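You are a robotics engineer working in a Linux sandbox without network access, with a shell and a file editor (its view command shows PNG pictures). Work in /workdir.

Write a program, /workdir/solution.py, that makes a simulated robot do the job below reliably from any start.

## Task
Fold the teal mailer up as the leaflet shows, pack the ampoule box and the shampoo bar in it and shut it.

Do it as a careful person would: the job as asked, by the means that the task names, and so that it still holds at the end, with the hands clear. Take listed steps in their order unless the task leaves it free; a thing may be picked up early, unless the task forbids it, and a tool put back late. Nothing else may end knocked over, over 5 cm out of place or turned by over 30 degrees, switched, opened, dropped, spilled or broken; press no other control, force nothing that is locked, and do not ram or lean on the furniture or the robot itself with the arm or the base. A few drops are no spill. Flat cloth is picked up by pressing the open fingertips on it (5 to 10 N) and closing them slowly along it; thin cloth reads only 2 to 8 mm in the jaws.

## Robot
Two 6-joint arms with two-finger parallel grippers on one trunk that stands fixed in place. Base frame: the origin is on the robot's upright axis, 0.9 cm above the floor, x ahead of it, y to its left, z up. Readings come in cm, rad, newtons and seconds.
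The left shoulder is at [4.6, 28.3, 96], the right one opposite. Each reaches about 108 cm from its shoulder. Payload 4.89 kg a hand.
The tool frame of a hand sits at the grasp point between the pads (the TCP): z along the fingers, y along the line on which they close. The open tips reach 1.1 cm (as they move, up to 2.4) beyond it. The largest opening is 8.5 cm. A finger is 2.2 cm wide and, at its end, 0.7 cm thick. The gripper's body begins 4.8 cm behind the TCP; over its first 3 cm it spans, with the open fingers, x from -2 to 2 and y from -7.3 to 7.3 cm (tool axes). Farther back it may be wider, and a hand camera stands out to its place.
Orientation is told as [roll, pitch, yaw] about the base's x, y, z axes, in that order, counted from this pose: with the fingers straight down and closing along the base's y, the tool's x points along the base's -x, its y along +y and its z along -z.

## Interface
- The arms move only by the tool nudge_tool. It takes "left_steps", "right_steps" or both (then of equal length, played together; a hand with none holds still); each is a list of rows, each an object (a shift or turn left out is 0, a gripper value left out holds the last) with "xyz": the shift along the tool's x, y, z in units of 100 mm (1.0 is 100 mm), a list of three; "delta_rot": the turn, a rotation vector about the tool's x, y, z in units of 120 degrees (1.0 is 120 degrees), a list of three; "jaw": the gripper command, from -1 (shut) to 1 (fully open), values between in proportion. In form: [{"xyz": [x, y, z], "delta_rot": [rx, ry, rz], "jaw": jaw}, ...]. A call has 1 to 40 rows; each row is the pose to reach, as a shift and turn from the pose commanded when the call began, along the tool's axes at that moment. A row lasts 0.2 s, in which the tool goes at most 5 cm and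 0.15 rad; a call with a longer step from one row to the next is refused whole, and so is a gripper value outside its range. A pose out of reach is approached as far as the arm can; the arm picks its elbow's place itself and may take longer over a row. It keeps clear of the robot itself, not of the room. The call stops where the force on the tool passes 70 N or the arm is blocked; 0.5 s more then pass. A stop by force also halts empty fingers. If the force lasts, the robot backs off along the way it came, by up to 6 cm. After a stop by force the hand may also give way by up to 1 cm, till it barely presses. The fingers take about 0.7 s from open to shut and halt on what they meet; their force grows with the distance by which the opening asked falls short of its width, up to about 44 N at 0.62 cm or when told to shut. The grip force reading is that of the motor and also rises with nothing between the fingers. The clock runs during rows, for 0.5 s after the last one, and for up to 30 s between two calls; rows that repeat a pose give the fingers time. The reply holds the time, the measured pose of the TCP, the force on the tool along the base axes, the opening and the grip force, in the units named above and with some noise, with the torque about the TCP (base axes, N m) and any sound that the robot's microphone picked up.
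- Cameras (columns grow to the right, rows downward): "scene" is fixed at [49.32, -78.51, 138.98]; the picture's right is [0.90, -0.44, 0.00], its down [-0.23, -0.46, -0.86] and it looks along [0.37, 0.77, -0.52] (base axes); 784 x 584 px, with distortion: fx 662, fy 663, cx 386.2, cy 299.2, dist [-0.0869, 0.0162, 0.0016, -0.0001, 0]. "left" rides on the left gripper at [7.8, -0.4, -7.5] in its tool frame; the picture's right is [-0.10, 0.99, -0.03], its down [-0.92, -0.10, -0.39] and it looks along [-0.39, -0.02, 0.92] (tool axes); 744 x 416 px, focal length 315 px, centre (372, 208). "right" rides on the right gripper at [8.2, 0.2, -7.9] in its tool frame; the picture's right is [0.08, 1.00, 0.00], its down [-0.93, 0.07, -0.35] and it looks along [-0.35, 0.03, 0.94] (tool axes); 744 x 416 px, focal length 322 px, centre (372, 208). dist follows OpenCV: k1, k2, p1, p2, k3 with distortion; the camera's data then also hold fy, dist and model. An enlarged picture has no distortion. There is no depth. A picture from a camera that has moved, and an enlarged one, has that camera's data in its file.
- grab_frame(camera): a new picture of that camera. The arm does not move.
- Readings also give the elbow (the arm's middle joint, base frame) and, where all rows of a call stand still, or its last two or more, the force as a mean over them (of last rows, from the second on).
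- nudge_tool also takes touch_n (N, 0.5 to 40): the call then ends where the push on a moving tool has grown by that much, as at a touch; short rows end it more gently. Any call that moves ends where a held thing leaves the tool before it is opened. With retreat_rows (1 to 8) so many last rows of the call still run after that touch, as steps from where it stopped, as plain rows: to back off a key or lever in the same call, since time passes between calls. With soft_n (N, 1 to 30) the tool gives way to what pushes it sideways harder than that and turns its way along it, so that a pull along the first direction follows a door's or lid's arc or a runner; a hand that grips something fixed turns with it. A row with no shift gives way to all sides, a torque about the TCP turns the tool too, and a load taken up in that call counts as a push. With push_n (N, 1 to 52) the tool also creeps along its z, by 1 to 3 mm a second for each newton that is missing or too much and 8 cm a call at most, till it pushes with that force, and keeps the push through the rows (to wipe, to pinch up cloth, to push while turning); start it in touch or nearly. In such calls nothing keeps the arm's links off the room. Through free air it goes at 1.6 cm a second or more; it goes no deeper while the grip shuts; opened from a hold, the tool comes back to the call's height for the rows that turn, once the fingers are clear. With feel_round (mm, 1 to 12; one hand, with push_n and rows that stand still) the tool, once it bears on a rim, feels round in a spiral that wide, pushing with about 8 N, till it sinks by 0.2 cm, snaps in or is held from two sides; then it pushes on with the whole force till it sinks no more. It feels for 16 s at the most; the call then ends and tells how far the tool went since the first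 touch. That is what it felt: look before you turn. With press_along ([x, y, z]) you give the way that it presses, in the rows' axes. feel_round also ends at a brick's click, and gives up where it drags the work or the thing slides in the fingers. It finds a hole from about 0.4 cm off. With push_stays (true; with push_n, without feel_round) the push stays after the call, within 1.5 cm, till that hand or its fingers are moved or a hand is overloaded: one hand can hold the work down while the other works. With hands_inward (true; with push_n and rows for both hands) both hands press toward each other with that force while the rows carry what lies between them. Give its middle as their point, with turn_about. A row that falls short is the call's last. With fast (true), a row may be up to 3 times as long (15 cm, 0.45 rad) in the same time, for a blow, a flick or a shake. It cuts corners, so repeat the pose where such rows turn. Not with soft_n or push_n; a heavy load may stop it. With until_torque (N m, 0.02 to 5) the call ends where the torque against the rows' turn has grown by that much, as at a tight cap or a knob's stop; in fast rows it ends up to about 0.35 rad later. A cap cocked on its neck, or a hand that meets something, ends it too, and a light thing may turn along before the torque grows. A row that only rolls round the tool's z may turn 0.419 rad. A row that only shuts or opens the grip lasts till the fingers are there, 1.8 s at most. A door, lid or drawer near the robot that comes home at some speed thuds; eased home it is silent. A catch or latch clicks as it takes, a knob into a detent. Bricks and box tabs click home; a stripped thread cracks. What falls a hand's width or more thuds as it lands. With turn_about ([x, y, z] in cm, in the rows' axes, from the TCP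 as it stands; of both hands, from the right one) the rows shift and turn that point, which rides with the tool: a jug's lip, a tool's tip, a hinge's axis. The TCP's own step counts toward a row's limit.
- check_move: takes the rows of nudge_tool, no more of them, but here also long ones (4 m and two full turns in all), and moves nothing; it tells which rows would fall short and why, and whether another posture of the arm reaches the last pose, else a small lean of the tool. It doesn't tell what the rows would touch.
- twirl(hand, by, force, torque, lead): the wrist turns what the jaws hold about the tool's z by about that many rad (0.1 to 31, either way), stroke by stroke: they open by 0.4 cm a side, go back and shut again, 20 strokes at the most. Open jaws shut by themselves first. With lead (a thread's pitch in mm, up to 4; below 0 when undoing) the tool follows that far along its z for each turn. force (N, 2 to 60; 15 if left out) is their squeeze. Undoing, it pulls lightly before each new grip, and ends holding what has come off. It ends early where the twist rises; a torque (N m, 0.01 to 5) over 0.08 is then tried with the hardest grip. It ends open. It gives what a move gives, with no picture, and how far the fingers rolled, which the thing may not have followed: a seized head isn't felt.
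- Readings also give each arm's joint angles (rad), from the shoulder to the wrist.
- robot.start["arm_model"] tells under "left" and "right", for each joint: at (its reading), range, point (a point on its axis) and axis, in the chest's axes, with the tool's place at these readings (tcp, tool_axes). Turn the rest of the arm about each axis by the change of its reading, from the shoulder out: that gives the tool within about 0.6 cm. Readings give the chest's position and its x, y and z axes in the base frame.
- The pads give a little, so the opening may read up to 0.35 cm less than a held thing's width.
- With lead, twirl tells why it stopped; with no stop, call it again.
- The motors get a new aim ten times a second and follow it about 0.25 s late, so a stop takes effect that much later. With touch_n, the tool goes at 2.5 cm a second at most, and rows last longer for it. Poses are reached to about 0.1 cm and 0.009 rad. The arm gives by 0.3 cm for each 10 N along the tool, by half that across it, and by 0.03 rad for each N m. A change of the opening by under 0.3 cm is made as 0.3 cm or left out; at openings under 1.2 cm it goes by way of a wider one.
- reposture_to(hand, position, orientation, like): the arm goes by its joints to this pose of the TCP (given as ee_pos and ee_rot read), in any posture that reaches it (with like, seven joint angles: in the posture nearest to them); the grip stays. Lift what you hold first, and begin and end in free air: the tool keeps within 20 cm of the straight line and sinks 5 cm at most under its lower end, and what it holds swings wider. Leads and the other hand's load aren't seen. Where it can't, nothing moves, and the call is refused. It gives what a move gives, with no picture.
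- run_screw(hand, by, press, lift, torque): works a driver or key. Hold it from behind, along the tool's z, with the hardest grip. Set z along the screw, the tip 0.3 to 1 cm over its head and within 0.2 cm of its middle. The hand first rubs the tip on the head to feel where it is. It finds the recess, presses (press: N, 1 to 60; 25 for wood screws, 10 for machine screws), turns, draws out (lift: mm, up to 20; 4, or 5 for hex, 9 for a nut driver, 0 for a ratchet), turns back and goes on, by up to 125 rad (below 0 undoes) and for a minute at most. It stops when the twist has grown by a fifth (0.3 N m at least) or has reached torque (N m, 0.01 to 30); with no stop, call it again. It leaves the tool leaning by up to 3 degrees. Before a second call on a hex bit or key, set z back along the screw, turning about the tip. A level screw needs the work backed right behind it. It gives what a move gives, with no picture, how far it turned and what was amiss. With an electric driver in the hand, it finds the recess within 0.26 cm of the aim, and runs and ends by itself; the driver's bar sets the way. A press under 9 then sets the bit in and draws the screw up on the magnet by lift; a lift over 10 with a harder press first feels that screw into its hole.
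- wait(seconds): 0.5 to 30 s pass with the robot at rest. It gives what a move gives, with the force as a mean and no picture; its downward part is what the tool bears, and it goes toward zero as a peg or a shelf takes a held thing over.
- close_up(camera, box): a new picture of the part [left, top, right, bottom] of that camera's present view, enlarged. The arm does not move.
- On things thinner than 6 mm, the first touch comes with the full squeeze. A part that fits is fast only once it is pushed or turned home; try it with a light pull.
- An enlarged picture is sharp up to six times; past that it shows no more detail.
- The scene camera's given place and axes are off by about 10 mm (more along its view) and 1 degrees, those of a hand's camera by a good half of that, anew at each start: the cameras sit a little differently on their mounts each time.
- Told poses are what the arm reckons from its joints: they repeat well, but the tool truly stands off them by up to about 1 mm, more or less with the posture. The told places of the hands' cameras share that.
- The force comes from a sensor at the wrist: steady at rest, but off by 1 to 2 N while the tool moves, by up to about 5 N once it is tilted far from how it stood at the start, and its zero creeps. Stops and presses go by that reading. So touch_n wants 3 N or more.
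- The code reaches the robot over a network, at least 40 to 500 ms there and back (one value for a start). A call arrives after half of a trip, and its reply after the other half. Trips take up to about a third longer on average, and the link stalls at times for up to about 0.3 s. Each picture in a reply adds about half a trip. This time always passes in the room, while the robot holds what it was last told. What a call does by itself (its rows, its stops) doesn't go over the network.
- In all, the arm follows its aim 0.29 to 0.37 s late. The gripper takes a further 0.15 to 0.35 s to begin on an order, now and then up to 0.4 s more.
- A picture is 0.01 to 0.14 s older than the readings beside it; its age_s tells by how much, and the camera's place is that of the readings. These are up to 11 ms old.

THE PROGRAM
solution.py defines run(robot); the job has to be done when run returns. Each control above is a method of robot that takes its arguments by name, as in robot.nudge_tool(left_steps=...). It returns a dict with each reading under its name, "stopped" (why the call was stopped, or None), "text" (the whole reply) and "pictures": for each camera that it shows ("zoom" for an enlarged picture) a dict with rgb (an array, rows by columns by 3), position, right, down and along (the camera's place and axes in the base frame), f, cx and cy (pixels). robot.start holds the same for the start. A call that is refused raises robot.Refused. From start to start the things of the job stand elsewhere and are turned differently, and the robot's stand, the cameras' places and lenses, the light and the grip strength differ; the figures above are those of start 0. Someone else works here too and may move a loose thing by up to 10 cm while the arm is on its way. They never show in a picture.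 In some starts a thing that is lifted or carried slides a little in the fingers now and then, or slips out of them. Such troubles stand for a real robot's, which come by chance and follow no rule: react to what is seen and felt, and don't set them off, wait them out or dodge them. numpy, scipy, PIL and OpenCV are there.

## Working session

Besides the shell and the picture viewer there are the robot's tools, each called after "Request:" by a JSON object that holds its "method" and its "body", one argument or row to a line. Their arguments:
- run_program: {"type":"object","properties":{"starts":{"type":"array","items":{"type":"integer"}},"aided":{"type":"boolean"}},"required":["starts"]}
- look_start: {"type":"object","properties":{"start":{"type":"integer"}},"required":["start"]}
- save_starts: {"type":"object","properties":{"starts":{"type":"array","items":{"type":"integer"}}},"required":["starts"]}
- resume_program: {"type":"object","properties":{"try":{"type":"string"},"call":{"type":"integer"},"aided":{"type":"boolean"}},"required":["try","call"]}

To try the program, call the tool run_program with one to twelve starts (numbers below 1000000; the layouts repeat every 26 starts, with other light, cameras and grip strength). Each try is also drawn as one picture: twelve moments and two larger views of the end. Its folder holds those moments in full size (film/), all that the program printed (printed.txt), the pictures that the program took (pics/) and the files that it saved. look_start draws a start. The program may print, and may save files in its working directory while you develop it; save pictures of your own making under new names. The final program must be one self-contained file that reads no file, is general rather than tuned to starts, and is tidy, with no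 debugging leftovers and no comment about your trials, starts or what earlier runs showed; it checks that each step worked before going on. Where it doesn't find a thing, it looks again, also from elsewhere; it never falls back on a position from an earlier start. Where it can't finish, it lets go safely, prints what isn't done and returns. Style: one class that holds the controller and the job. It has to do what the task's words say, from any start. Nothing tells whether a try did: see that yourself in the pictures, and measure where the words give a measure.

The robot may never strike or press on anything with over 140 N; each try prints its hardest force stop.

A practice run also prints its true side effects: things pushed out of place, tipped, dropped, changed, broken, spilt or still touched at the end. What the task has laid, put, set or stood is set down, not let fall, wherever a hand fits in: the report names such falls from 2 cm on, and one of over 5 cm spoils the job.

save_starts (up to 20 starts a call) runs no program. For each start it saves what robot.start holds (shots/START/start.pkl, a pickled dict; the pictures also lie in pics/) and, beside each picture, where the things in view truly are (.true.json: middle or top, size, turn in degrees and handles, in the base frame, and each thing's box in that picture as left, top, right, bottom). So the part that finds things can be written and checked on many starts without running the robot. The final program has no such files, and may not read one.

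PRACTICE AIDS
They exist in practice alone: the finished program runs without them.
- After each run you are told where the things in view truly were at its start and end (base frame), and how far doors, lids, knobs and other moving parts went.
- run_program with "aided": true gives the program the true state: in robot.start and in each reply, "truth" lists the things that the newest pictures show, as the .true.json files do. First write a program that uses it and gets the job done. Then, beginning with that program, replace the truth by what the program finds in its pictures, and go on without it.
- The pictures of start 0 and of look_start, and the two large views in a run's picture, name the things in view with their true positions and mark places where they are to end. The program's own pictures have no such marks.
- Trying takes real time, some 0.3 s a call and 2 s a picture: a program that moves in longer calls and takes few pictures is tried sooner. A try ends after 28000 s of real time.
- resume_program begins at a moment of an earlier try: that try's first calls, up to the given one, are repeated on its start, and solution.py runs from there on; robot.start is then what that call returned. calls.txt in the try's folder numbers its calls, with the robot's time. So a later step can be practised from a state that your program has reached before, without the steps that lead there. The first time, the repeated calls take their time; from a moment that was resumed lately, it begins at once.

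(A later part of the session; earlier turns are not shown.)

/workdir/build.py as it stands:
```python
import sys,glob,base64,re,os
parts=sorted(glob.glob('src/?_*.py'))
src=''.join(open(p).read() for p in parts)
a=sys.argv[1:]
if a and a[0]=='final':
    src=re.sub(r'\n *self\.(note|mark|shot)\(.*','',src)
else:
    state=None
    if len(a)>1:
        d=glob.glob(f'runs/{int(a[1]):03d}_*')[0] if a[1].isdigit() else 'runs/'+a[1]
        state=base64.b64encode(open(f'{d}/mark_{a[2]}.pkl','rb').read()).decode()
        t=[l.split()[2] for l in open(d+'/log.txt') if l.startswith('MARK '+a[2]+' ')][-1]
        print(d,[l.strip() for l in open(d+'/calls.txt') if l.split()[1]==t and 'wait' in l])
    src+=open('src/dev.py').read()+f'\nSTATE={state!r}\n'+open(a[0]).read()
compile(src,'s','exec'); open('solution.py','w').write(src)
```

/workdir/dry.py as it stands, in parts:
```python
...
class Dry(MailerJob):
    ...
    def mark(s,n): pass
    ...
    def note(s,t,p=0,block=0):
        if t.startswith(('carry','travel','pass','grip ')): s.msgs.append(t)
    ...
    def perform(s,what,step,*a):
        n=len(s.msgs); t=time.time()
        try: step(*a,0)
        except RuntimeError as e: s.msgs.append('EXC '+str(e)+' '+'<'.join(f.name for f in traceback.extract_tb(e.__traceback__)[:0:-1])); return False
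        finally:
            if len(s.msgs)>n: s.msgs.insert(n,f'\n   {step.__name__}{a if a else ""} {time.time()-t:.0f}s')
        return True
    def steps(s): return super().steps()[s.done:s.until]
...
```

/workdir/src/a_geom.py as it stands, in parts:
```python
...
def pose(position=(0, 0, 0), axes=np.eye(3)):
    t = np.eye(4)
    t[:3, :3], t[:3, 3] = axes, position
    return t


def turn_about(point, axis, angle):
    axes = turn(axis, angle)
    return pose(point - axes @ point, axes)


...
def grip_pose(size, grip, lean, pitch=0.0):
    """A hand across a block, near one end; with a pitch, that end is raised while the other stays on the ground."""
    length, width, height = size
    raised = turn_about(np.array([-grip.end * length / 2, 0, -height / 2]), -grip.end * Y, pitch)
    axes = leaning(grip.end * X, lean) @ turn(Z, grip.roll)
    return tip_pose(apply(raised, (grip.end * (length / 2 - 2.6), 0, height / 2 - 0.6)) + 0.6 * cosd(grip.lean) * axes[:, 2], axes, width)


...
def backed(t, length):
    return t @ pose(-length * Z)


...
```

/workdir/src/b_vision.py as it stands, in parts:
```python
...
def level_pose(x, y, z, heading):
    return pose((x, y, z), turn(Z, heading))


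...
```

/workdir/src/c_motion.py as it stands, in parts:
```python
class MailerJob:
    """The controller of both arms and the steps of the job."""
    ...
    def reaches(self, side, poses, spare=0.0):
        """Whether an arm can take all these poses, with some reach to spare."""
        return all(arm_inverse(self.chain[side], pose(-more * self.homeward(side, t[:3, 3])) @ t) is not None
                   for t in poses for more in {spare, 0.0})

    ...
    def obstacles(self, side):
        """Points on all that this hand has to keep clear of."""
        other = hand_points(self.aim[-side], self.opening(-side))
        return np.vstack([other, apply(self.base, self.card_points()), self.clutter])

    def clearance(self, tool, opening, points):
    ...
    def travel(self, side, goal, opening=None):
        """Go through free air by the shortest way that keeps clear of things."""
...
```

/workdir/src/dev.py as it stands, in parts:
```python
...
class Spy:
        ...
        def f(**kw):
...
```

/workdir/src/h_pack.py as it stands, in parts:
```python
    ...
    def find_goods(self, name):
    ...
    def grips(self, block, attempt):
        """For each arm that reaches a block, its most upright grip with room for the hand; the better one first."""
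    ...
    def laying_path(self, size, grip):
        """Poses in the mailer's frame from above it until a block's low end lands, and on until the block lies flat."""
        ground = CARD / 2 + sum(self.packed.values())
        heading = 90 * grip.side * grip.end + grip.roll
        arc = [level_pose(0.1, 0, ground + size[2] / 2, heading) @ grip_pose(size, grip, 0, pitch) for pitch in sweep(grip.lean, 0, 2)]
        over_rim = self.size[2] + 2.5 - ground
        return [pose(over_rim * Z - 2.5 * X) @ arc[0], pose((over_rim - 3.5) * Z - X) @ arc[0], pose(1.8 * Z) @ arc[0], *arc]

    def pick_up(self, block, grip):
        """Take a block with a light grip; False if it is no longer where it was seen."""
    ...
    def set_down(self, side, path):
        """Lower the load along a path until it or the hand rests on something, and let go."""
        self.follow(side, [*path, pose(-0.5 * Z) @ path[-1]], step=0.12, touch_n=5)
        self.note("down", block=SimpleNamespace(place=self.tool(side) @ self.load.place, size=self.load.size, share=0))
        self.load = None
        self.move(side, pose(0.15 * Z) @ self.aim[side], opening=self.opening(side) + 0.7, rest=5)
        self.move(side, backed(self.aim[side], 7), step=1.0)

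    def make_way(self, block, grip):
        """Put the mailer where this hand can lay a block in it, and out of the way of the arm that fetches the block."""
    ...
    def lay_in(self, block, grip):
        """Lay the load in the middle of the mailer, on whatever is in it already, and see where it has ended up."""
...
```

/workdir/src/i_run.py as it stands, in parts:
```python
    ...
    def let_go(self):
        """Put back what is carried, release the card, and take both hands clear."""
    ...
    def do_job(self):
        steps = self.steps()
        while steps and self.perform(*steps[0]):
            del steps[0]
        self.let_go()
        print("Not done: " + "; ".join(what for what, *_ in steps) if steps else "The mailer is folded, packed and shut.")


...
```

```bash
cd /workdir && cat src/c_motion.py | head -c 29000
```

```text
class MailerJob:
    """The controller of both arms and the steps of the job."""

    def __init__(self, robot):
        self.robot = robot
        self.troubles = RuntimeError, robot.Refused
        self.reading = robot.start
        chest = np.array(robot.start["chest position"])
        self.chain = {s: arm_chain(robot.start["arm_model"][HAND[s]], chest) for s in HAND}
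        self.aim = {s: self.tool(s) for s in HAND}
        self.rig = {s: np.linalg.inv(self.aim[s]) @ told_frame(robot.start["pictures"][HAND[s]]) for s in HAND}
        self.mount = {camera: np.eye(4) for camera in CAMERAS}
        self.wood = {camera: np.float32([-0.05, -0.2]) for camera in CAMERAS}
        self.size = np.array([19.0, 11.0, 7.0])
        self.panels = blank_panels(*self.size)
        self.bench = None
        self.base = None
        self.folds = {}
        self.locked = {}
        self.clicks = 0
        self.clutter = np.zeros((0, 3))
        self.pressing = None
        self.load = None
        self.packed = {}

    # ------------------------------------------------------------ readings

    def read(self, side, name):
        return np.array(self.reading[f"{HAND[side]}_{name}"], float)

    def tool(self, side):
        axes = Rotation.from_euler("xyz", self.read(side, "ee_rot")).as_matrix() @ FINGERS_DOWN
        return pose(self.read(side, "ee_pos"), axes)

    def joints(self, side):
        return np.delete(self.read(side, "joint angles"), 2)

    def opening(self, side):
        return float(np.clip(self.read(side, "opening"), 0, FULL_OPENING))

    def homeward(self, side, point):
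        """The level way from a point to an arm's shoulder."""
        return unit((self.chain[side]["point"][0] - point) * (1, 1, 0))

    def span(self, side, point):
        return np.linalg.norm((self.chain[side]["point"][0] - point)[:2])

    def reaches(self, side, poses, spare=0.0):
        """Whether an arm can take all these poses, with some reach to spare."""
        return all(arm_inverse(self.chain[side], pose(-more * self.homeward(side, t[:3, 3])) @ t) is not None
                   for t in poses for more in {spare, 0.0})

    # ------------------------------------------------------------ motion

    def follow(self, side, poses, step=3.0, swing=8.0, opening=None, rest=0, **options):
        """Move through the poses in rows of at most `step` cm and `swing` degrees.

        Returns False where the move was stopped on the way.
        """
        path = [self.aim[side]]
        for goal in poses:
            last = path[-1]
            angle = np.degrees(np.linalg.norm(rotvec(last[:3, :3].T @ goal[:3, :3])))
            count = int(np.ceil(max(distance(goal, last) / step, angle / swing, 1e-6)))
            path += [blend(last, goal, (i + 1) / count) for i in range(count)]
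        path = path[1:] + [path[-1]] * rest
        self.pressing = None if self.pressing == side else self.pressing
        for first in range(0, len(path), 40):
            part = path[first:first + 40]
            jaw = {} if opening is None else {"jaw": float(np.clip(2 * opening / FULL_OPENING - 1, -1, 1))}
            rows = [{"xyz": (shift[:3, 3] / 10).tolist(), "delta_rot": (np.degrees(rotvec(shift[:3, :3])) / 120).tolist(), **jaw}
                    for shift in np.linalg.inv(self.aim[side]) @ np.array(part)]
            self.reading = self.robot.nudge_tool(**{HAND[side] + "_steps": rows}, **options)
            self.clicks += len(re.findall(r"heard:.*click", self.reading["text"]))
            stopped = self.reading["stopped"]
            exact = not (stopped or "push_n" in options or "out of reach" in self.reading["text"])
            self.aim[side] = part[-1] if exact else self.tool(side)
            if stopped and "left the tool" in stopped and not self.load:
                row = re.search(r"row (\d+)", stopped)
                done = first + (int(row.group(1)) if row else len(part)) - 1
                return self.follow(side, path[done:], step, swing, opening, **options)
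            if stopped:
                return False
        return True

    def move(self, side, *poses, **options):
        if not self.follow(side, poses, **options) or distance(self.aim[side], poses[-1]) > 1:
            raise RuntimeError(f"the {HAND[side]} hand was stopped on its way")

    def work(self, side, *poses, **options):
        """Move through poses that are given in the mailer's frame."""
        self.move(side, *self.base @ np.array(poses), **options)

    def shifted(self, side, shift):
        """A hand's pose, shifted along the mailer's axes."""
        return pose(self.base[:3, :3] @ shift) @ self.aim[side]

    def touch(self, side, shift, force=3.5):
        """Feel along the mailer's axes, and tell whether something was met."""
        return not self.follow(side, [self.shifted(side, shift)], step=0.07, touch_n=force)

    def press(self, side, force, seconds, **options):
        """Push straight down on what the hand touches."""
        self.follow(side, [], rest=5 * seconds, push_n=force, press_along=(-self.aim[side][2, :3]).tolist(), **options)

    def grip(self, side, opening):
        self.follow(side, [], opening=opening, rest=1)
        return self.opening(side)

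    def wait(self, seconds):
        self.reading = self.robot.wait(seconds=seconds)

    # ------------------------------------------------------------ ways through free air

    def obstacles(self, side):
        """Points on all that this hand has to keep clear of."""
        other = hand_points(self.aim[-side], self.opening(-side))
        return np.vstack([other, apply(self.base, self.card_points()), self.clutter])

    def clearance(self, tool, opening, points):
        near = points[np.linalg.norm(points - apply(tool, -12 * Z), axis=1) < 25]
        depth, _, height = hand_points(np.linalg.inv(self.bench) @ tool, opening).T
        gaps = [np.maximum(height, -depth), hand_gap(tool, opening, near)]
        if self.load:
            place = tool @ self.load.place
            depth, _, height = apply(np.linalg.inv(self.bench), np.vstack(block_faces(place, self.load.size))).T
            gaps += [height, depth.mean(), block_gap(place, self.load.size, near)]
        return np.hstack(gaps).min(initial=9.0)

    def swing_path(self, side, start, goal):
        """Poses on a straight line, turning the way that the joints' ranges allow."""
        chain = self.chain[side]
        first, last = arm_inverse(chain, start), arm_inverse(chain, goal)
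        if first is None or last is None:
            return None
        count = int(max(np.abs(last - first).max() / 0.2, distance(goal, start) / 3)) + 2
        path = [pose(blend(start, goal, share)[:3, 3], arm_forward(chain, first + share * (last - first))[0][:3, :3])
                for share in np.linspace(0, 1, count)[1:-1]]
        return path + [goal] if self.reaches(side, path) else None

    def ways_out(self, side, end, opening, points):
        """Free poses that a straight move links with this one, each with the room left on that move."""
        own = self.clearance(end, opening, points)
        ways = [(end, 0.0)]
        back, aside = self.base[:3, 0], side * self.base[:3, 1]
        for way in map(unit, (Z, -end[:3, 2], aside + 0.3 * Z, Z - 0.2 * back, Z - back)):
            spare = 0.0
            for length in np.r_[1:12, 12:29:2]:
                place = pose(length * way) @ end
                if not self.reaches(side, [place]):
                    break
                room = self.clearance(place, opening, points)
                if room < min(own - 0.12, -0.12) and length > 1:
                    break
                spare = min(spare, room - min(own - 0.3 + 0.05 * length, ROOM))
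                if length % 6 == 4 and room > min(own, ROOM):
                    ways.append((place, spare))
        return own, ways

    def travel(self, side, goal, opening=None):
        """Go through free air by the shortest way that keeps clear of things."""
        if self.pressing == side:
            self.move(side, pose(1.5 * Z) @ self.aim[side], step=0.4)
        start, points = self.tool(side), self.obstacles(side)
        before = self.opening(side)
        after = before if opening is None else opening
        (room_first, firsts), (room_last, lasts) = (self.ways_out(side, start, before, points),
                                                    self.ways_out(side, goal, after, points))
        routes = sorted(itertools.product(firsts, lasts),
                        key=lambda route: path_length([start, route[0][0], route[1][0], goal]))
        best, best_spare = None, -np.inf
        for (first, spare_first), (last, spare_last) in routes:
            spare = min(spare_first, spare_last)
            path = self.swing_path(side, first, last) if spare > best_spare else None
            for tool in path or []:
                wanted = min(ROOM, room_first - 0.3 + 0.3 * path_length([start, tool]),
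                             room_last - 0.3 + 0.3 * path_length([tool, goal]))
                room = self.clearance(tool, after, points)
                spare = min(spare, room - wanted + 3 * min(room - min(room_first, room_last, 0), 0))
                if spare <= best_spare:
                    break
            if path and spare > best_spare:
                best, best_spare = (first, path), spare
            if best_spare >= 0:
                break
        if best is None or best_spare < -ROOM:
            raise RuntimeError(f"the {HAND[side]} hand has no free way to {np.round(goal[:3, 3])}")
        self.note("travel %.1f %.0f" % (best_spare, path_length([start, best[0], *best[1], goal]))) if best_spare < 0 else 0
        self.aim[side] = start
        if best[0] is not start:
            self.move(side, best[0], step=np.clip(2 * room_first, 1.5, 4.0))
        pause = [best[0]] * (5 if abs(after - before) > 1 else 0)
        ending = [blend(best[1][-1], goal, share) for share in sweep(0, 1, np.clip(2 * room_last, 1.2, 4.0) / (distance(best[1][-1], goal) + 0.01))]
        self.move(side, *pause, *best[1], *ending[1:], step=4.5 if best_spare > -0.5 else 2.0, swing=8.4, opening=opening)

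    def approach(self, side, goal, opening=None):
        """Go to a pose in the mailer's frame, and follow the mailer if it has been moved meanwhile."""
        for _ in range(3):
            self.travel(side, self.base @ goal, opening)
            self.look(side)
            if distance(self.aim[side], self.base @ goal) < 0.8:
                return
        raise RuntimeError("the mailer doesn't stay where it was seen")

    def step_back(self, side):
        """Take a hand to its own side of the mailer, from where its camera overlooks it."""
        length, _, height = self.size
        for toward in (side * Y, unit(side * Y - X)):
            goal = self.base @ pose((length / 2 + 14) * toward + (-3, 0, height + 10), leaning(toward, 22))
            if self.reaches(side, [goal]):
                break
        if distance(self.aim[side], goal) > 3:
            self.travel(side, goal)

    # ------------------------------------------------------------ the mailer's state

    def panel(self, name, folds=None):
        """Where a panel is in the mailer's frame, or where it would be with these folds."""
        return panel_poses(self.panels, np.eye(4), {**self.folds, **(folds or {})})[name]

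    def card_points(self):
        poses = panel_poses(self.panels, np.eye(4), self.folds)
        return np.vstack([apply(poses[name], panel_points(outline, 0.9)) for name, (*_, outline) in self.panels.items()])

    def depth(self, points):
        """How far behind the bench's front edge the points lie."""
        return (points - self.bench[:3, 3]) @ self.bench[:3, 0]
```

```bash
cd /workdir && cat > x2.py <<'EOF'
def stage1(j,attempt):
    b=j.find_goods('ampoule box'); g=j.grips(b,0)[0]; j.make_way(b,g)
    if not j.pick_up(b,g): return False
    lp=MailerJob.laying_path.__get__(j); dx=j.size[1]/2-b.size[1]/2-1.75
    j.laying_path=lambda *a:[t if i<2 else pose(-dx*X)@t for i,t in enumerate(lp(*a))]
    try: j.lay_in(b,g)
    finally: del j.laying_path
    return True
def stage2(j,attempt):
    b=j.find_goods('shampoo bar'); g=j.grips(b,0)[0]
    if not j.pick_up(b,g): return False
    opts=[]
    for ang,y,h,way in itertools.product((88,84,80),range(-12,-64,-4),range(0,360,15),(1,-1)):
        place=j.bench@level_pose(3.5,y,b.size[2]/2,h)
        goal=place@turn_about(np.array([0,way*b.size[1]/2,-b.size[2]/2]),X,-ang*way)@grip_pose(b.size,g,g.lean)
        if goal[0,2]>.7 and j.reaches(g.side,[pose(5*Z)@goal,goal,backed(goal,7)]) and j.clearance(pose(.5*Z)@goal,5,j.obstacles(g.side))>.3: opts.append(goal); break
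    j.note('opts %d'%len(opts))
    if not opts: j.let_go(); return True
    j.travel(g.side,pose(5*Z)@opts[0]); j.set_down(g.side,[opts[0]]); j.note('stood',1)
    return True
def retry(j,f):
    for a in range(4):
        try:
            if f(j,a): return
        except RuntimeError as e: j.note('staging '+str(e)); j.let_go()
def main(j):
    retry(j,stage1); j.mark('drop1')
    j.perform(*j.steps()[0])
    retry(j,stage2); j.mark('drop2')
    j.do_job()
EOF
python3 build.py x2.py 051_start37 flap
```

```text
runs/051_start37 ['394 801.4 s wait']
```

Request:
{"method": "resume_program", "body": {
  "try": "051_start37",
  "call": 394,
  "aided": true
}}

```text
start 37: the program ran to its end; ended at 1102 s after 181 calls; force stops 0; side effects: none; picture: runs/058_start37/film.png
truly, at the start (base frame, cm): teal mailer middle [73.1, 8.4, 78.9], turned -75.0 degrees; ampoule box middle [88.5, -35.1, 80.2], turned -61.0 degrees; teal mailer inside top [73.4, 8.5, 79.0], turned -75.0 degrees; shampoo bar middle [77.8, -37.5, 80.7], turned -38.0 degrees; teal mailer left front ear middle [62.0, 17.6, 78.9], turned to -0.0 degrees (shut 90.0, open 0.0); teal mailer front wall middle [65.0, 6.2, 78.9], turned to -0.0 degrees (shut 90.0, open 0.0); teal mailer left outer wall middle [69.7, 20.9, 78.9], turned to -0.0 degrees (shut 90.0, open 0.0); teal mailer left wall top middle [68.8, 24.3, 78.9], turned to 0.0 degrees (shut 90.0, open 0.0); kit board middle [79.4, -29.1, 79.1], turned -57.0 degrees; teal mailer left inner wall middle [67.9, 27.7, 78.9], turned to 0.0 degrees (shut 90.0, open 0.0); rubber stamp middle [91.6, -48.0, 82.6], turned -93.0 degrees; teal mailer left back ear middle [78.0, 21.8, 78.9], turned to 0.0 degrees (shut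 90.0, open 0.0); teal mailer right front ear middle [68.1, -5.1, 78.9], turned to -0.0 degrees (shut 90.0, open 0.0); block of goods-in forms middle [87.7, -62.5, 79.2], turned -108.0 degrees; teal mailer back wall middle [81.2, 10.6, 78.9], turned to -0.0 degrees (shut 90.0, open 0.0); teal mailer right outer wall middle [76.4, -4.2, 78.9], turned to -0.0 degrees (shut 90.0, open 0.0)
truly, at the end (base frame, cm): teal mailer middle [70.4, 7.8, 78.9], turned -88.0 degrees; ampoule box middle [70.2, 7.8, 80.0], turned -87.0 degrees; teal mailer inside top [70.8, 7.8, 79.0], turned -88.0 degrees; shampoo bar middle [70.4, 7.9, 82.1], turned -88.0 degrees; teal mailer left wall top middle [70.1, 17.3, 85.3], turned to 93.4 degrees (shut 90.0, open 0.0); teal mailer right wall top middle [70.7, -1.6, 85.3], turned to 93.4 degrees (shut 90.0, open 0.0); teal mailer left outer wall middle [70.1, 17.6, 82.1], turned to 89.6 degrees (shut 90.0, open 0.0); teal mailer right outer wall middle [70.7, -2.0, 82.1], turned to 89.6 degrees (shut 90.0, open 0.0); teal mailer left front ear middle [67.2, 17.2, 82.0], turned to 89.5 degrees (shut 90.0, open 0.0); teal mailer left inner wall middle [70.2, 16.9, 82.1], turned to 85.9 degrees (shut 90.0, open 0.0); teal mailer left lid wing middle [70.3, 16.3, 82.7], turned to 93.0 degrees (shut 90.0, open 0.0); teal mailer right lid wing middle [70.8, -0.8, 82.7], turned to 90.7 degrees (shut 90.0, open 0.0); teal mailer right inner wall middle [70.7, -1.2, 82.1], turned to 85.9 degrees (shut 90.0, open 0.0); kit board middle [79.4, -29.1, 79.1], turned -57.0 degrees; teal mailer lid middle [70.4, 7.8, 85.1], turned to 91.2 degrees (shut 90.0, open 0.0); teal mailer front wall middle [65.2, 7.7, 82.0], turned to 89.2 degrees (shut 90.0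, open 0.0)
truly, parts that move: teal mailer left front ear turns from 90 (shut) to 0 (open) degrees: -0 at the start, -0 to 89.6 on the way, 89.5 at the end; teal mailer front wall turns from 90 (shut) to 0 (open) degrees: -0 at the start, -0 to 89.5 on the way, 89.2 at the end; teal mailer left outer wall turns from 90 (shut) to 0 (open) degrees: -0 at the start, -0 to 90 on the way, 89.6 at the end; teal mailer left wall top turns from 90 (shut) to 0 (open) degrees: 0 at the start, 0 to 93.5 on the way, 93.4 at the end; teal mailer left inner wall turns from 90 (shut) to 0 (open) degrees: 0 at the start, 0 to 85.9 on the way, 85.9 at the end; teal mailer left back ear turns from 90 (shut) to 0 (open) degrees: 0 at the start, 0 to 89.5 on the way, 89.5 at the end; teal mailer right front ear turns from 90 (shut) to 0 (open) degrees: -0 at the start, -0 to 89.7 on the way, 89.7 at the end; teal mailer back wall turns from 90 (shut) to 0 (open) degrees: -0 at the start, -0 to 91.2 on the way, 91.2 at the end
The mailer is folded, packed and shut.
```

```bash
cd /workdir && cut -c1-230 runs/058_start37/log.txt | grep -v "^ *NOTE" | head -c 9000
```

```text
801 #2 sight scene [ 96. -77.  80.] 0.18 R[-5,-1,35]o4.1 | e(-0.03,0.03,0.04,-0.7) front=90(88) back=90(88) lid=-32(-28) flap=72(57) Lfe=90(90) Lo=90(90) Lt=94(90) Lw=93(95) Rfe=90(90) Ro=90(90) Rt=94(90) Ri=86(90) Rw=91(95)
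801 #3 sight scene [ 92. -48.  80.] 0.22 R[-5,-1,35]o4.1 | e(-0.03,0.03,0.04,-0.7)
801 #4 sight scene [ 87. -37.  80.] 0.77 R[-5,-1,35]o4.1 | e(-0.03,0.03,0.04,-0.7)
815 #8 measured sh1.00 [10.13  3.84  1.93] true[10.2, 3.9, 1.9] off[ 0.04 -0.03 -0.02] yaw-0.9 tilt6(5) inbox[ 17.  -43.3   1.3]  | e(-0.03,0.03,0.04,-0.7) Li=86(90)
815 #8 grip -38 [-1, 1, 0, 10]  | e(-0.03,0.03,0.04,-0.7)
823 #9 before sh0.85 [10.13  3.84  1.93] true[10.2, 3.9, 1.9] off[ 0.07 -0.01 -0.01] yaw-0.6 tilt6(5) inbox[ 17.  -43.3   1.3]  | e(-0.03,0.03,0.04,-0.7)
832 #9 gripped 3.84 17  | e(-0.03,0.03,0.04,-0.7)
839 #12 look 0.78 0.53 0.00  | e(0.04,0.05,0.04,-0.3) Rw=91(92)
846 #12 down sh0.00 [10.13  3.84  1.93] true[10.2, 3.9, 1.9] off[0.1  0.01 0.03] yaw-0.3 tilt10(10) inbox[-1.5  0.1  2.2]  | e(0.04,0.05,0.04,-0.3)
852 #15 look 0.88 0.56 0.00  | e(0.08,0.15,0.04,0.2)
860 #19 measured sh0.84 [10.11  3.69  1.91] true[10.2, 3.9, 1.9] off[ 0.05 -0.12 -0.01] yaw-0.2 tilt0(1) inbox[-1.5 -0.1  1.1]  | e(0.08,0.15,0.04,0.2)
MARK drop1 862.0
862 #21 sight scene [ 96. -77.  80.] 0.22  | e(0.08,0.15,0.04,0.2)
862 #22 sight scene [ 92. -48.  80.] 0.28  | e(0.08,0.15,0.04,0.2)
862 #25 sight right [67.  9. 80.] 0.67  | e(0.08,0.15,0.04,0.2)
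868 #29 measured sh0.86 [10.13  3.72  1.96] true[10.2, 3.9, 1.9] off[-0.07  0.13  0.11] yaw0.1 tilt0(2) inbox[-1.5 -0.1  1.1]  | e(0.08,0.15,0.04,0.2)
877 #32 look 0.80 0.43 0.00  | e(0.04,0.10,0.04,-0.2) Lbe=90(90) Lw=93(93)
877 #32 look 0.79 0.43 0.00  | e(0.04,0.10,0.04,-0.3) flap=72(70) Lw=93(92)
882 #35 look 0.81 0.41 0.00 L[-4,-1,36]o4.2 | e(0.02,0.12,0.04,-0.3) flap=72(57)
882 #35 look 0.82 0.43 0.00 L[-4,-1,36]o4.2 | e(0.03,0.12,0.04,-0.3) flap=72(69) Lw=93(93)
903 #35 == NOT YET pack the ampoule box L[-3,-1,36]o4.1 | e(-0.08,0.02,0.04,-0.3) flap=72(57)
903 #37 sight scene [ 96. -77.  80.] 0.18 L[-3,-1,36]o4.1 | e(-0.08,0.02,0.04,-0.3)
903 #38 sight scene [ 92. -48.  80.] 0.32 L[-3,-1,36]o4.1 | e(-0.08,0.02,0.04,-0.3)
903 #40 sight left [68.  5. 80.] 0.17 L[-3,-1,36]o4.1 | e(-0.08,0.02,0.04,-0.3)
903 #42 sight right [69.  7. 80.] 0.98 L[-3,-1,36]o4.1 | e(-0.08,0.02,0.04,-0.3)
918 #46 measured sh0.89 [10.33  3.8   1.98] true[10.2, 3.9, 1.9] off[-0.07  0.15  0.53] yaw-0.1 tilt0(3) inbox[-0.1 -0.   1.1]  | e(-0.08,0.02,0.04,-0.3)
918 #46 == ampoule  | e(-0.08,0.02,0.04,-0.3)
MARK ampoule 919.3
919 #48 sight scene [ 77. -39.  80.] 1.00  | e(-0.08,0.02,0.04,-0.3)
927 #52 measured sh1.00 [7.97 4.32 2.18] true[8.0, 4.3, 2.3] off[ 0.03 -0.08 -0.03] yaw-0.4 tilt0(1) inbox[  7.  -45.4   1.8]  | e(-0.08,0.02,0.04,-0.3)
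927 #52 grip -48 [-1, 1, 0, 0]  | e(-0.08,0.02,0.04,-0.3)
927 #52 grip 13 [1, -1, 0, 45]  | e(-0.08,0.02,0.04,-0.3)
936 #53 before sh1.00 [7.97 4.32 2.18] true[8.0, 4.3, 2.3] off[ 0.16 -0.03 -0.03] yaw-0.7 tilt0(1) inbox[  7.  -45.4   1.8]  | e(-0.08,0.02,0.04,-0.3)
945 #53 gripped 4.28 16  | e(-0.08,0.02,0.04,-0.3)
947 #53 opts 0  | e(-0.08,0.02,0.04,-0.3)
954 #53 down sh0.00 [7.97 4.32 2.18] true[8.0, 4.3, 2.3] off[ 0.14  0.01 -0.06] yaw0.3 tilt0(1) inbox[  7.  -45.4   1.8]  | e(-0.08,0.02,0.04,-0.3)
MARK drop2 962.9
963 #55 sight scene [ 77. -39.  80.] 1.00  | e(-0.08,0.02,0.04,-0.3)
973 #59 measured sh1.00 [7.99 4.32 2.18] true[8.0, 4.3, 2.3] off[-0.02 -0.07  0.01] yaw0.5 tilt0(1) inbox[  7.  -45.4   1.8]  | e(-0.08,0.02,0.04,-0.3)
973 #59 grip -48 [-1, 1, 0, 0]  | e(-0.08,0.02,0.04,-0.3)
973 #59 grip 13 [1, -1, 0, 45]  | e(-0.08,0.02,0.04,-0.3)
981 #60 before sh1.00 [7.99 4.32 2.18] true[8.0, 4.3, 2.3] off[0.11 0.02 0.01] yaw-0.0 tilt0(1) inbox[  7.  -45.4   1.8]  | e(-0.08,0.02,0.04,-0.3)
991 #60 gripped 4.28 14  | e(-0.08,0.02,0.04,-0.3)
998 #63 look 0.77 0.45 0.00  | e(0.02,0.07,0.04,0.1)
998 #63 look 0.77 0.45 0.00  | e(0.02,0.07,0.04,0.1)
1007 #63 down sh0.00 [7.99 4.32 2.18] true[8.0, 4.3, 2.3] off[-0.04  0.07  0.01] yaw-0.0 tilt0(0) inbox[0.1 0.  3.2]  | e(0.02,0.07,0.04,0.1)
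1013 #66 look 0.87 0.56 0.00  | e(0.04,0.06,0.04,-0.2) flap=68
1020 #70 measured sh1.00 [7.96 4.28 2.2 ] true[8.0, 4.3, 2.3] off[ 0.03  0.03 -0.02] yaw-0.4 tilt0(1) inbox[0.1 0.  3.2]  | e(0.04,0.06,0.04,-0.2)
1020 #70 == shampoo  | e(0.04,0.06,0.04,-0.2)
MARK shampoo 1022.1
1027 #73 look 0.78 0.40 0.00  | e(-0.07,0.06,0.04,-0.3)
1027 #73 look 0.77 0.40 0.00  | e(-0.07,0.05,0.04,-0.3) Lw=93(90)
1033 #76 look 0.83 0.35 0.00 R[-6,-1,34]o4.1 | e(-0.07,0.04,0.04,-0.3) Lw=93(94)
1033 #76 look 0.81 0.33 0.00 R[-6,-1,34]o4.1 | e(-0.06,0.05,0.04,-0.3)
1041 #76 wedge R[-5,-1,34]o4.1 | e(-0.07,0.04,0.04,-0.3)
1043 #76 wedge R[-5,-1,34]o4.1 | e(-0.07,0.04,0.04,-0.3) lid=-20(-28)
1045 #76 wedge R[-5,-1,34]o4.1 | e(-0.07,0.04,0.04,-0.3) lid=-2
1047 #76 wedge R[-6,-2,34]o4.1 | e(-0.07,0.04,0.04,-0.3) lid=18
1049 #76 wedge R[-5,-2,34]o4.1 | e(-0.07,0.04,0.04,-0.3) lid=38
1050 #76 wedge R[-5,-1,34]o4.1 | e(-0.07,0.04,0.04,-0.3)
1052 #76 wedge R[-5,-2,34]o4.1 | e(-0.07,0.04,0.04,-0.3) lid=40 flap=73
1053 #76 wedge R[-5,-1,34]o4.1 | e(-0.07,0.04,0.04,-0.3) flap=85
1054 #76 wedge R[-5,-1,34]o4.1 | e(-0.07,0.04,0.04,-0.3) flap=96
1056 #76 wedge R[-5,-2,34]o4.1 | e(-0.07,0.04,0.04,-0.3) lid=42 flap=107
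1058 #76 wedge R[-5,-1,34]o4.1 | e(-0.07,0.04,0.04,-0.3) flap=114
1060 #76 wedge R[-5,-1,34]o4.1 | e(-0.07,0.04,0.04,-0.3) flap=121
1062 #76 wedge L[2,0,4]o4.3 R[-5,-2,34]o4.1 | e(-0.07,0.04,0.04,-0.3) lid=47
1063 #76 wedge L[1,-2,4]o4.3 R[-5,-2,34]o4.1 | e(-0.07,0.04,0.04,-0.3) lid=55 flap=118
1064 #76 wedge L[0,-1,6]o4.3 R[-5,-2,34]o4.1 | e(-0.07,0.04,0.04,-0.3) lid=58
1066 #76 wedge L[1,-2,5]o4.3 R[-5,-1,34]o4.1 | e(-0.07,0.04,0.04,-0.3) lid=63 flap=115
1067 #76 wedge L[0,-2,5]o4.3 R[-5,-2,34]o4.1 | e(-0.07,0.04,0.04,-0.3) lid=65 flap=113
1068 #76 wedge L[-1,-1,5]o4.3 R[-5,-1,34]o4.1 | e(-0.07,0.04,0.04,-0.3) lid=69 flap=111
1069 #76 wedge L[4,0,2]o5.4 R[-5,-2,34]o4.1 | e(-0.07,0.04,0.04,-0.3) lid=72 flap=103
1070 #76 wedge L[3,0,3]o6.1 R[-5,-1,34]o4.1 | e(-0.07,0.04,0.04,-0.3) lid=74
1072 #76 wedge R[-5,-1,34]o4.1 | e(-0.07,0.04,0.04,-0.3) lid=78 flap=100
1073 #76 wedge R[-5,-1,34]o4.1 | e(-0.07,0.04,0.04,-0.3) lid=83 flap=96
1079 #76 pressed L[4,1,14]o6.8 R[-5,-1,34]o4.1 | e(-0.07,0.04,0.04,-0.3) lid=92 flap=88
1099 #79 look 0.77 0.48 0.00  | e(0.10,0.14,0.04,-1.0) lid=91(90)
1099 #79 look 0.78 0.48 0.00  | e(0.10,0.14,0.04,-0.9)
1099 #79 == shut  | e(0.10,0.14,0.04,-1.0)
MARK shut 1101.5
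```

```bash
cd /workdir && cat offl.py | head -c 3000; echo ----; cat dry.py | head -c 3500
```

```text
import numpy as np, pickle, glob
src=''.join(open(p).read() for p in sorted(glob.glob('src/?_*.py')))
src=src.replace("    return joints if inside.all() else None","    global LASTQ; LASTQ=joints\n    return joints if inside.all() else None")
exec(src)
import tools
class FR:
    Refused=KeyError
    def __init__(s,n): s.start=tools.start(n)
def job(n):
    j=MailerJob(FR(n)); T=tools.truth(n); m=T['teal mailer']
    j.size=np.array([m['size'][0],m['size'][1],m['size'][1]*.62]); j.panels=blank_panels(*j.size)
    j.base=pose(m['centre'],turn(Z,m['yaw']+90)); return j
def marked(run,name,n=4):
    j=job(n); st=pickle.load(open(glob.glob(f'runs/{run:03d}_*')[0]+f'/mark_{name}.pkl','rb')); st.pop('chain',None)
    j.__dict__.update(st); j.panels=blank_panels(*j.size); return j
def gaps(j,t,opening=0,folds=None,lim=1.0):
    po=panel_poses(j.panels,j.base,{**j.folds,**(folds or {})}); o={}
    for n,p in j.panels.items():
        g=hand_gap(t,opening,apply(po[n],panel_points(p[3],.3))).min()-CARD/2
        if g<lim: o[n]=round(g,1)
    g=np.mgrid[-25:25:.7,-25:25:.7].reshape(2,-1).T+t[:2,3]; g=np.c_[g,np.full(len(g),j.base[2,3]-CARD/2)]
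    g=hand_gap(t,opening,g).min()
    if g<lim: o['table']=round(g,1)
    return {k:float(v) for k,v in o.items()}

def draw(j,views,path='view/m.png',cols=3,w=620):
    ims=[]
    for v in views:
        im=(255*(v.rgb/255)**.7).astype(np.uint8); im[v.hidden>0,0]=110; im=im[...,::-1].copy()
        po=panel_poses(j.panels,j.base,j.folds)
        for n,p in j.panels.items():
            q=ahead_of(v,apply(po[n],p[3]))
            if len(q): cv2.polylines(im,[np.int32(project(v,q)*16)],True,(0,255,255),1,cv2.LINE_AA,4)
        for m in getattr(j,'matches',[]):
            if m.view is v:
                for p in m.pixels: cv2.circle(im,tuple(np.int32(p*16)),20,(0,0,255),-1,cv2.LINE_AA,4)
        ims.append(cv2.resize(im,(w,int(w*im.shape[0]/im.shape[1])),interpolation=cv2.INTER_AREA))
    rows=[]
    for i in range(0,len(ims),cols):
        h=max(m.shape[0] for m in ims[i:i+cols]); r=np.hstack([np.pad(m,((0,h-m.shape[0]),(0,0),(0,0))) for m in ims[i:i+cols]]); rows.append(np.pad(r,((0,0),(0,w*cols-r.shape[1]),(0,0))))
    cv2.imwrite(path,np.vstack(rows))
def heading(B): return np.degrees(np.arctan2(B[1,0],B[0,0]))

def looks(d):
    out=[]; f=open(d+'/looks.pkl','rb')
    pics=[p for p in sorted(glob.glob(d+'/pics/*.png'),key=lambda p:int(p.split('/')[-1].split('_')[0])) if not p.split('/')[-1].startswith('000_')]
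    try:
        while 1: out.append(pickle.load(f))
    except EOFError: pass
    if out and 'zoom' not in out[0]: pics=[p for p in pics if not p.endswith('zoom.png')]
    for l,p in zip(out,pics): l['path']=p
    return out
def rundir(r): return glob.glob(f'runs/{r:03d}_*')[0] if isinstance(r,int) else 'runs/'+r
def setstate(j,st):
    j.__dict__.update({k:v for k,v in st.items() if k!='_T'}); j.panels=blank_panels(*j.size)
def replay(d,mark=None):
    d=rundir(d); j=MailerJob(FR(4))
    if mark: st=pickle.----
"""kinematic dry run from a survey mark: python3 dry.py dir..."""
from offl import *
import sys,time,traceback
class Dry(MailerJob):
    def __init__(s,d,mark='survey'):
        s.locked={}; s.packed={}; s.load=None
        setstate(s,pickle.load(open(rundir(d)+f'/mark_{mark}.pkl','rb'))); s.op={1:0.,-1:8.5}; s.reading={'text':'click'}; s.msgs=[]; s.rows=0; s.done=STAGES.index(mark)+1; s.until=99; s.troubles=(RuntimeError,); s.T=tools.truth(int(d.split('start')[1])%26); s.trace=[]
    def tool(s,side): return s.aim[side]
    def opening(s,side): return s.op[side]
    def read(s,side,n): return 20 if 'grasp' in n else np.array([0,0,20.*(s.pressing==side)])
    def grip(s,side,o): s.op[side]=o; return max(o,.3)
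    def wait(s,t): pass
    def mark(s,n): pass
    def look(s,side,bent=None): s.folds.update(bent or {})
    def touch(s,side,shift,force=0): s.aim[side]=s.shifted(side,shift*.45); return True
    def note(s,t,p=0,block=0):
        if t.startswith(('carry','travel','pass','grip ')): s.msgs.append(t)
    def follow(s,side,poses,step=3,swing=8,opening=None,**o):
        s.clicks=1
        if s.pressing==side: s.pressing=None
        if opening is not None: s.op[side]=opening
        for t in poses:
            q0,q=arm_inverse(s.chain[side],s.aim[side]),arm_inverse(s.chain[side],t)
            m='UNREACH' if q is None else 'JUMP' if q0 is not None and np.abs(q-q0).max()>1.5 else None
            if m:
                m+=':'+[f.name for f in traceback.extract_stack() if f.name not in('follow','move','work')][-1]
                if m not in s.msgs[-1:]: s.msgs.append(m)
            s.aim[side]=t; s.trace.append((side,t,s.op[side]))
        return True
    def perform(s,what,step,*a):
        n=len(s.msgs); t=time.time()
        try: step(*a,0)
        except RuntimeError as e: s.msgs.append('EXC '+str(e)+' '+'<'.join(f.name for f in traceback.extract_tb(e.__traceback__)[:0:-1])); return False
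        finally:
            if len(s.msgs)>n: s.msgs.insert(n,f'\n   {step.__name__}{a if a else ""} {time.time()-t:.0f}s')
        return True
    def steps(s): return super().steps()[s.done:s.until]
    def sightings(s,name):
        t=s.T[name]; yield SimpleNamespace(colour=None,place=pose(t['centre'],turn(Z,t['yaw'])),size=np.array(t['size']),share=1,neighbours=np.zeros((0,3)))
    def view(s,*a): return SimpleNamespace(tint=np.zeros((9,9,2),'f'),frame=np.eye(4),lens=None,focal=np.ones(2),centre=np.zeros(2))
    def close_view(s,v,p): return v
    def cover(s,*a): return 0
import offl; offl.fit_block=lambda v,b,*a:b; offl.print=lambda *a:0
STAGES='survey handle front back lbe lfe rbe ears sqf square rside lside lwing wings flap ampoule shampoo shut'.split()
if __name__=='__main__':
  for d in sys.argv[1:]:
    j=Dry(*d.split(':')); j.do_job(); print(d,' | '.join(j.msgs),flush=True)
```

```bash
cd /workdir && cat src/a_geom.py | head -c 29000
```

```text
"""Fold a roll-end mailer, pack the ampoule box and the shampoo bar in it and shut it.

Lengths are in cm and angles in degrees. The mailer's own frame sits in the middle of its
bottom: X points to the back wall, Y to the left side wall and Z up. A side is +1 (left) or
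-1 (right), and each hand works on the side of the same sign.
"""
import contextlib
import functools
import itertools
import re
from types import SimpleNamespace

import cv2
import numpy as np
from scipy.spatial import cKDTree
from scipy.spatial.transform import Rotation

X, Y, Z = np.eye(3)
LEFT, RIGHT = 1, -1
HAND = {LEFT: "left", RIGHT: "right"}
CAMERAS = ("scene", "left", "right")
FINGERS_DOWN = np.diag([-1.0, 1.0, -1.0])
CARD = 0.28
TIP = 2.4
PALM = 4.8
PAD_HALF_WIDTH = 1.1
PAD_THICKNESS = 0.7
FULL_OPENING = 8.5
ROOM = 2.0
TOUCH_OVERRUN = 0.04
LOW_THINGS = 3
SHEEN = 0.3
ATTEMPTS = 8
NO_PLACE = "there is no free place on the bench to work on the mailer"
HANDLE = ("back ear", LEFT)


# ---------------------------------------------------------------- geometry

def unit(v):
    v = np.asarray(v, float)
    return v / np.linalg.norm(v)


def sind(angle):
    return np.sin(np.radians(angle))


def cosd(angle):
    return np.cos(np.radians(angle))


def turn(axis, angle):
    x, y, z = unit(axis)
    k = np.array([[0, -z, y], [z, 0, -x], [-y, x, 0]])
    return np.eye(3) + sind(angle) * k + (1 - cosd(angle)) * k @ k


def rotvec(matrix):
    return Rotation.from_matrix(matrix).as_rotvec()


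def pose(position=(0, 0, 0), axes=np.eye(3)):
    t = np.eye(4)
    t[:3, :3], t[:3, 3] = axes, position
    return t


def turn_about(point, axis, angle):
    axes = turn(axis, angle)
    return pose(point - axes @ point, axes)


def apply(t, points):
    return np.asarray(points, float) @ t[:3, :3].T + t[:3, 3]


def blend(a, b, share):
    swing = Rotation.from_rotvec(share * rotvec(a[:3, :3].T @ b[:3, :3])).as_matrix()
    return pose(a[:3, 3] + share * (b[:3, 3] - a[:3, 3]), a[:3, :3] @ swing)


def distance(a, b):
    return np.linalg.norm((a - b)[:3, 3])


def path_length(poses):
    """The length of a way, with ten cm for each radian of turn."""
    return sum(distance(a, b) + 7 * np.linalg.norm((b - a)[:3, :3]) for a, b in zip(poses, poses[1:]))


def sweep(start, end, step):
    return np.linspace(start, end, int(np.ceil(abs(end - start) / step)) + 1)


def between(stages, parts):
    """The stages with evenly spread ones put in between."""
    stages = np.array(stages, float)
    return np.vstack([np.linspace(a, b, parts, endpoint=False) for a, b in zip(stages, stages[1:])] + [stages[-1]])


def tool_axes(along, camera_side):
    """Axes of a tool whose fingers point `along`, with its camera toward `camera_side`."""
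    z = unit(along)
    x = unit(camera_side - z * (camera_side @ z))
    return np.column_stack([x, np.cross(z, x), z])


def leaning(toward, lean):
    """Axes of a tool that points down, with its body and its camera leaning to one side."""
    return tool_axes(-cosd(lean) * Z - sind(lean) * toward, toward)


def tip_reach(opening):
    """How far the finger tips stand beyond the TCP at this opening."""
    return np.sqrt(5.75 ** 2 - (opening / 2 - 0.55) ** 2) - 3.32


def tip_pose(tip, axes, opening=0.0):
    return pose(tip - axes[:, 2] * tip_reach(opening), axes)


def holding_pose(x, y, toward, lean, opening):
    """The pose in which the finger tips stand on flat card."""
    return tip_pose(np.array([x, y, CARD / 2 + PAD_HALF_WIDTH * sind(lean)]), leaning(toward, lean), opening)


def grip_pose(size, grip, lean, pitch=0.0):
    """A hand across a block, near one end; with a pitch, that end is raised while the other stays on the ground."""
    length, width, height = size
    raised = turn_about(np.array([-grip.end * length / 2, 0, -height / 2]), -grip.end * Y, pitch)
    axes = leaning(grip.end * X, lean) @ turn(Z, grip.roll)
    return tip_pose(apply(raised, (grip.end * (length / 2 - 2.6), 0, height / 2 - 0.6)) + 0.6 * cosd(grip.lean) * axes[:, 2], axes, width)


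def finger_corners():
    """Corners of the shut fingers in the tool's frame."""
    outline = [(1.1, 0.7, TIP), (0.7, 1.3, 1.8), (1.1, 0.7, -1.35), (0.7, 1.3, -1.0)]
    return np.array([(i * x, k * y, z) for x, y, z in outline for i in (-1, 1) for k in (-1, 1)])


def pushing_pose(point, normal, axes):
    """The pose in which the shut fingers' leading corner meets a face at this point."""
    corners = finger_corners()[:8] @ axes.T
    middle = corners[:4].mean(axis=0)
    return pose(point - middle + normal * (middle @ normal - (corners @ normal).min()), axes)


def backed(t, length):
    return t @ pose(-length * Z)


def hand_bars(opening):
    """Half a hand as rounded bars: both ends in the tool's y and z, the radius, and the span in x."""
    h, tip = opening / 2, tip_reach(opening)
    knuckle, elbow = (h + 2.5, tip - 5.0), (5.6 + 0.26 * h, -6.4 - 0.5 * h)
    return [((h + 0.35, tip - 0.35), (h + 0.35, tip - 3.4), 0.35, -1.1, 1.1),
            ((h + 0.9, tip - 1.0), (h + 0.9, tip - 3.4), 0.4, -0.7, 0.7),
            ((h + 1.1, tip - 3.8), knuckle, 0.6, -1.4, 1.4),
            (knuckle, elbow, 0.6, -1.4, 1.4),
            (elbow, (3.0, -8.0), 0.6, -1.4, 1.4),
            ((h + 1.1, tip - 4.2), (1.3, -7.0), 0.6, -2.0, 2.0),
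            ((0.0, -6.9), (1.9, -6.9), 2.0, -2.0, 2.0),
            ((0.0, -12.0), (0.0, -30.0), 3.8, -3.8, 3.8),
            ((0.0, -10.0), (0.0, -11.0), 1.7, -5.4, -3.1),
            ((0.0, -9.9), (0.3, -9.9), 1.9, 3.1, 9.8)]


def hand_parts(opening):
    """Points on the outside of each part of a hand, in the tool's frame."""
    rim = np.c_[cosd(np.arange(0, 360, 45)), sind(np.arange(0, 360, 45))]
    parts = []
    for start, end, radius, low, high in hand_bars(opening):
        spine = np.linspace(start, end, 2 + int(abs(end[1] - start[1]) / 4))
        flat = (spine[:, None] + radius * rim).reshape(-1, 2)
        parts += [np.vstack([np.c_[np.full(len(flat), x), flat * (mirror, 1)] for x in (low, high)]) for mirror in (1, -1)]
    return parts


@functools.lru_cache(maxsize=64)
def hand_shape(opening):
    return np.vstack(hand_parts(opening))


def hand_points(tool, opening):
    return apply(tool, hand_shape(round(opening, 1)))


def hand_gap(tool, opening, points):
    """The distance of each point from a hand."""
    local = (points - tool[:3, 3]) @ tool[:3, :3]
    x, y, z = local[:, 0], np.abs(local[:, 1]), local[:, 2]
    gap = np.full(len(points), np.inf)
    for (y0, z0), (y1, z1), radius, low, high in hand_bars(opening):
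        dy, dz = y1 - y0, z1 - z0
        share = np.clip(((y - y0) * dy + (z - z0) * dz) / (dy * dy + dz * dz), 0, 1)
        across = np.hypot(y - y0 - share * dy, z - z0 - share * dz) - radius
        along = np.maximum(low - x, x - high)
        gap = np.minimum(gap, np.hypot(across.clip(0), along.clip(0)) + np.maximum(across, along).clip(None, 0))
    return gap


# ---------------------------------------------------------------- the blank

def blank_panels(length, width, height):
    """The die cut, flat: name -> (parent, point on the crease, way the panel runs, outline)."""
    a, b, h = width / 2, length / 2, height
    ear_y, wing_y, flap_y = b - 0.33, b - 1.12, b - 1.66
    lid_x = a + h
    flap_x = lid_x + width - 0.35
    ear, wing, flap = 0.45 * width + 0.05, h - 0.98, h - 0.68
    tall = h - 0.27

    def both(half):
        return half + [(x, -y) for x, y in half[::-1]]

    corner = [(flap_x + flap - 2 + 2 * sind(t), flap_y - 2 + 2 * cosd(t)) for t in (0, 30, 60, 90)]
    panels = {
        "base": (None, 0 * X, X, both([(-a, b), (a, b)])),
        "front": ("base", -a * X, -X, both([(-a - h, ear_y), (-a, ear_y)])),
        "back": ("base", a * X, X, both([(a, ear_y), (lid_x, ear_y)])),
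        "lid": ("back", lid_x * X, X, both([(lid_x, wing_y), (flap_x, wing_y)])),
        "flap": ("lid", flap_x * X, X, both([(flap_x, flap_y)] + corner)),
    }
    ear_cut = [(0.27, 0), (0.27, ear), (0.75 * tall, ear), (tall - 0.16, ear / 2), (tall, 0)]
    wing_cut = [(0.028, 0), (0.042, 0.2), (0.085, 0.39), (0.16, 0.57), (0.27, 0.76),
                (0.435, 1), (0.705, 1), (0.895, 0)]
    for s in (LEFT, RIGHT):
        rim, roll = b + h, b + h + 0.68
        foot = roll + h - 0.24
        for wall, way in (("front", -1), ("back", 1)):
            panels[wall + " ear", s] = (wall, s * ear_y * Y, s * Y,
                                        [(way * (a + u), s * (ear_y + v)) for u, v in ear_cut])
        for name, parent, y0, y1, x0, x1 in (("outer", "base", b, rim, a + 0.12, a + 0.12),
                                             ("top", "outer", rim, roll, a - 0.3, a - 0.3),
                                             ("inner", "top", roll, foot, a - 0.3, a - 0.6)):
            outline = [(-x0, s * y0), (x0, s * y0), (x1, s * y1), (-x1, s * y1)]
            panels[name, s] = (parent if name == "outer" else (parent, s), s * y0 * Y, s * Y, outline)
        panels["wing", s] = ("lid", s * wing_y * Y, s * Y,
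                             [(lid_x + u * width, s * (wing_y + v * wing)) for u, v in wing_cut])
    return {name: (parent, crease, way, np.c_[outline, np.zeros(len(outline))])
            for name, (parent, crease, way, outline) in panels.items()}


def panel_poses(panels, base, folds):
    """For each panel, the map from the flat blank to the base frame."""
    poses = {"base": base}
    for name, (parent, crease, way, _) in panels.items():
        if parent is not None:
            poses[name] = poses[parent] @ turn_about(crease, (way[1], -way[0], 0), folds.get(name, 0.0))
    return poses


def strip_folds(side, outer, top, inner):
    return {("outer", side): outer, ("top", side): top, ("inner", side): inner}


def panel_points(outline, spacing):
    """Points along the edge and over the face of a flat panel."""
    edge = np.vstack([np.linspace(p, q, int(np.linalg.norm(q - p) / spacing) + 2)
                      for p, q in zip(outline, np.roll(outline, 1, axis=0))])
    middle = outline.mean(axis=0)
    return np.vstack([middle + share * (edge[::skip] - middle) for share, skip in ((1, 1), (0.7, 2), (0.35, 3))])


# ---------------------------------------------------------------- the arms

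def arm_chain(model, chest):
    joints = [0, 1, 3, 4, 5, 6]
    chain = {key: np.array(model[key], float)[joints] for key in ("at", "range", "point", "axis")}
    chain["point"] += chest
    chain["axis"] /= np.linalg.norm(chain["axis"], axis=1)[:, None]
    chain["tool"] = pose(np.add(model["tcp"], chest), np.array(model["tool_axes"]).T)
    return chain


def arm_forward(chain, joints):
    """The tool's pose, and a point on each joint's axis with that axis."""
    turns = Rotation.from_rotvec(chain["axis"] * (joints - chain["at"])[:, None]).as_matrix()
    t, points, axes = np.eye(4), [], []
    for point, axis, axes_turn in zip(chain["point"], chain["axis"], turns):
        points.append(apply(t, point))
        axes.append(t[:3, :3] @ axis)
        t = t @ pose(point - axes_turn @ point, axes_turn)
    return t @ chain["tool"], np.array(points), np.array(axes)


def arm_spine(chain, joints):
    """Points along the middle of an arm's links."""
    tool, points, _ = arm_forward(chain, joints)
    return between([*points[1:5], points[5] - 10 * tool[:3, 2], points[5]], 8)


def arm_inverse(chain, target):
    """Joint angles for a pose, with the elbow and the wrist as at the start; else None."""
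    base, shoulder, elbow, wrist, hub, flange = chain["point"]
    across = chain["axis"][1]
    upper, fore = (np.linalg.norm(np.cross(d, across)) for d in (elbow - shoulder, wrist - elbow))
    offset = (hub - base) @ across
    along = target[:3, 2]
    centre = target[:3, 3] - along * ((chain["tool"][:3, 3] - hub) @ chain["tool"][:3, 2]) - base
    span = np.hypot(*centre[:2])
    if span < abs(offset) + 5:
        return None
    heading = np.arctan2(centre[1], centre[0]) - np.arcsin(offset / span)
    ahead = np.array([np.cos(heading), np.sin(heading), 0])
    side = np.cross(Z, ahead)
    link = np.cross(along, side)
    if np.linalg.norm(link) < 0.12:
        return None
    link = unit(link)
    to_wrist = centre - link * abs((flange - hub) @ chain["axis"][4])
    out, up = to_wrist @ ahead, to_wrist[2]
    bend_cos = (out ** 2 + up ** 2 - upper ** 2 - fore ** 2) / (2 * upper * fore)
    if not -0.95 < bend_cos < 0.975:
        return None
    bend = np.arccos(bend_cos)
    lift = np.arctan2(out, up) - np.arctan2(fore * np.sin(bend), upper + fore * bend_cos)
    low = chain["range"][3, 0]
    pitch = (lift + bend + np.arctan2(link[2], link @ ahead) - low) % (2 * np.pi) + low
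    mirror = chain["axis"][0, 2]
    swing = np.arccos(mirror * along @ side)
    joints = np.array([mirror * heading, lift, bend, pitch, swing, 0.0])
    reached, _, axes = arm_forward(chain, joints)
    joints[5] = rotvec(target[:3, :3] @ reached[:3, :3].T) @ axes[5]
    inside = (joints > chain["range"][:, 0] + 0.02) & (joints < chain["range"][:, 1] - 0.02)
    return joints if inside.all() else None
```

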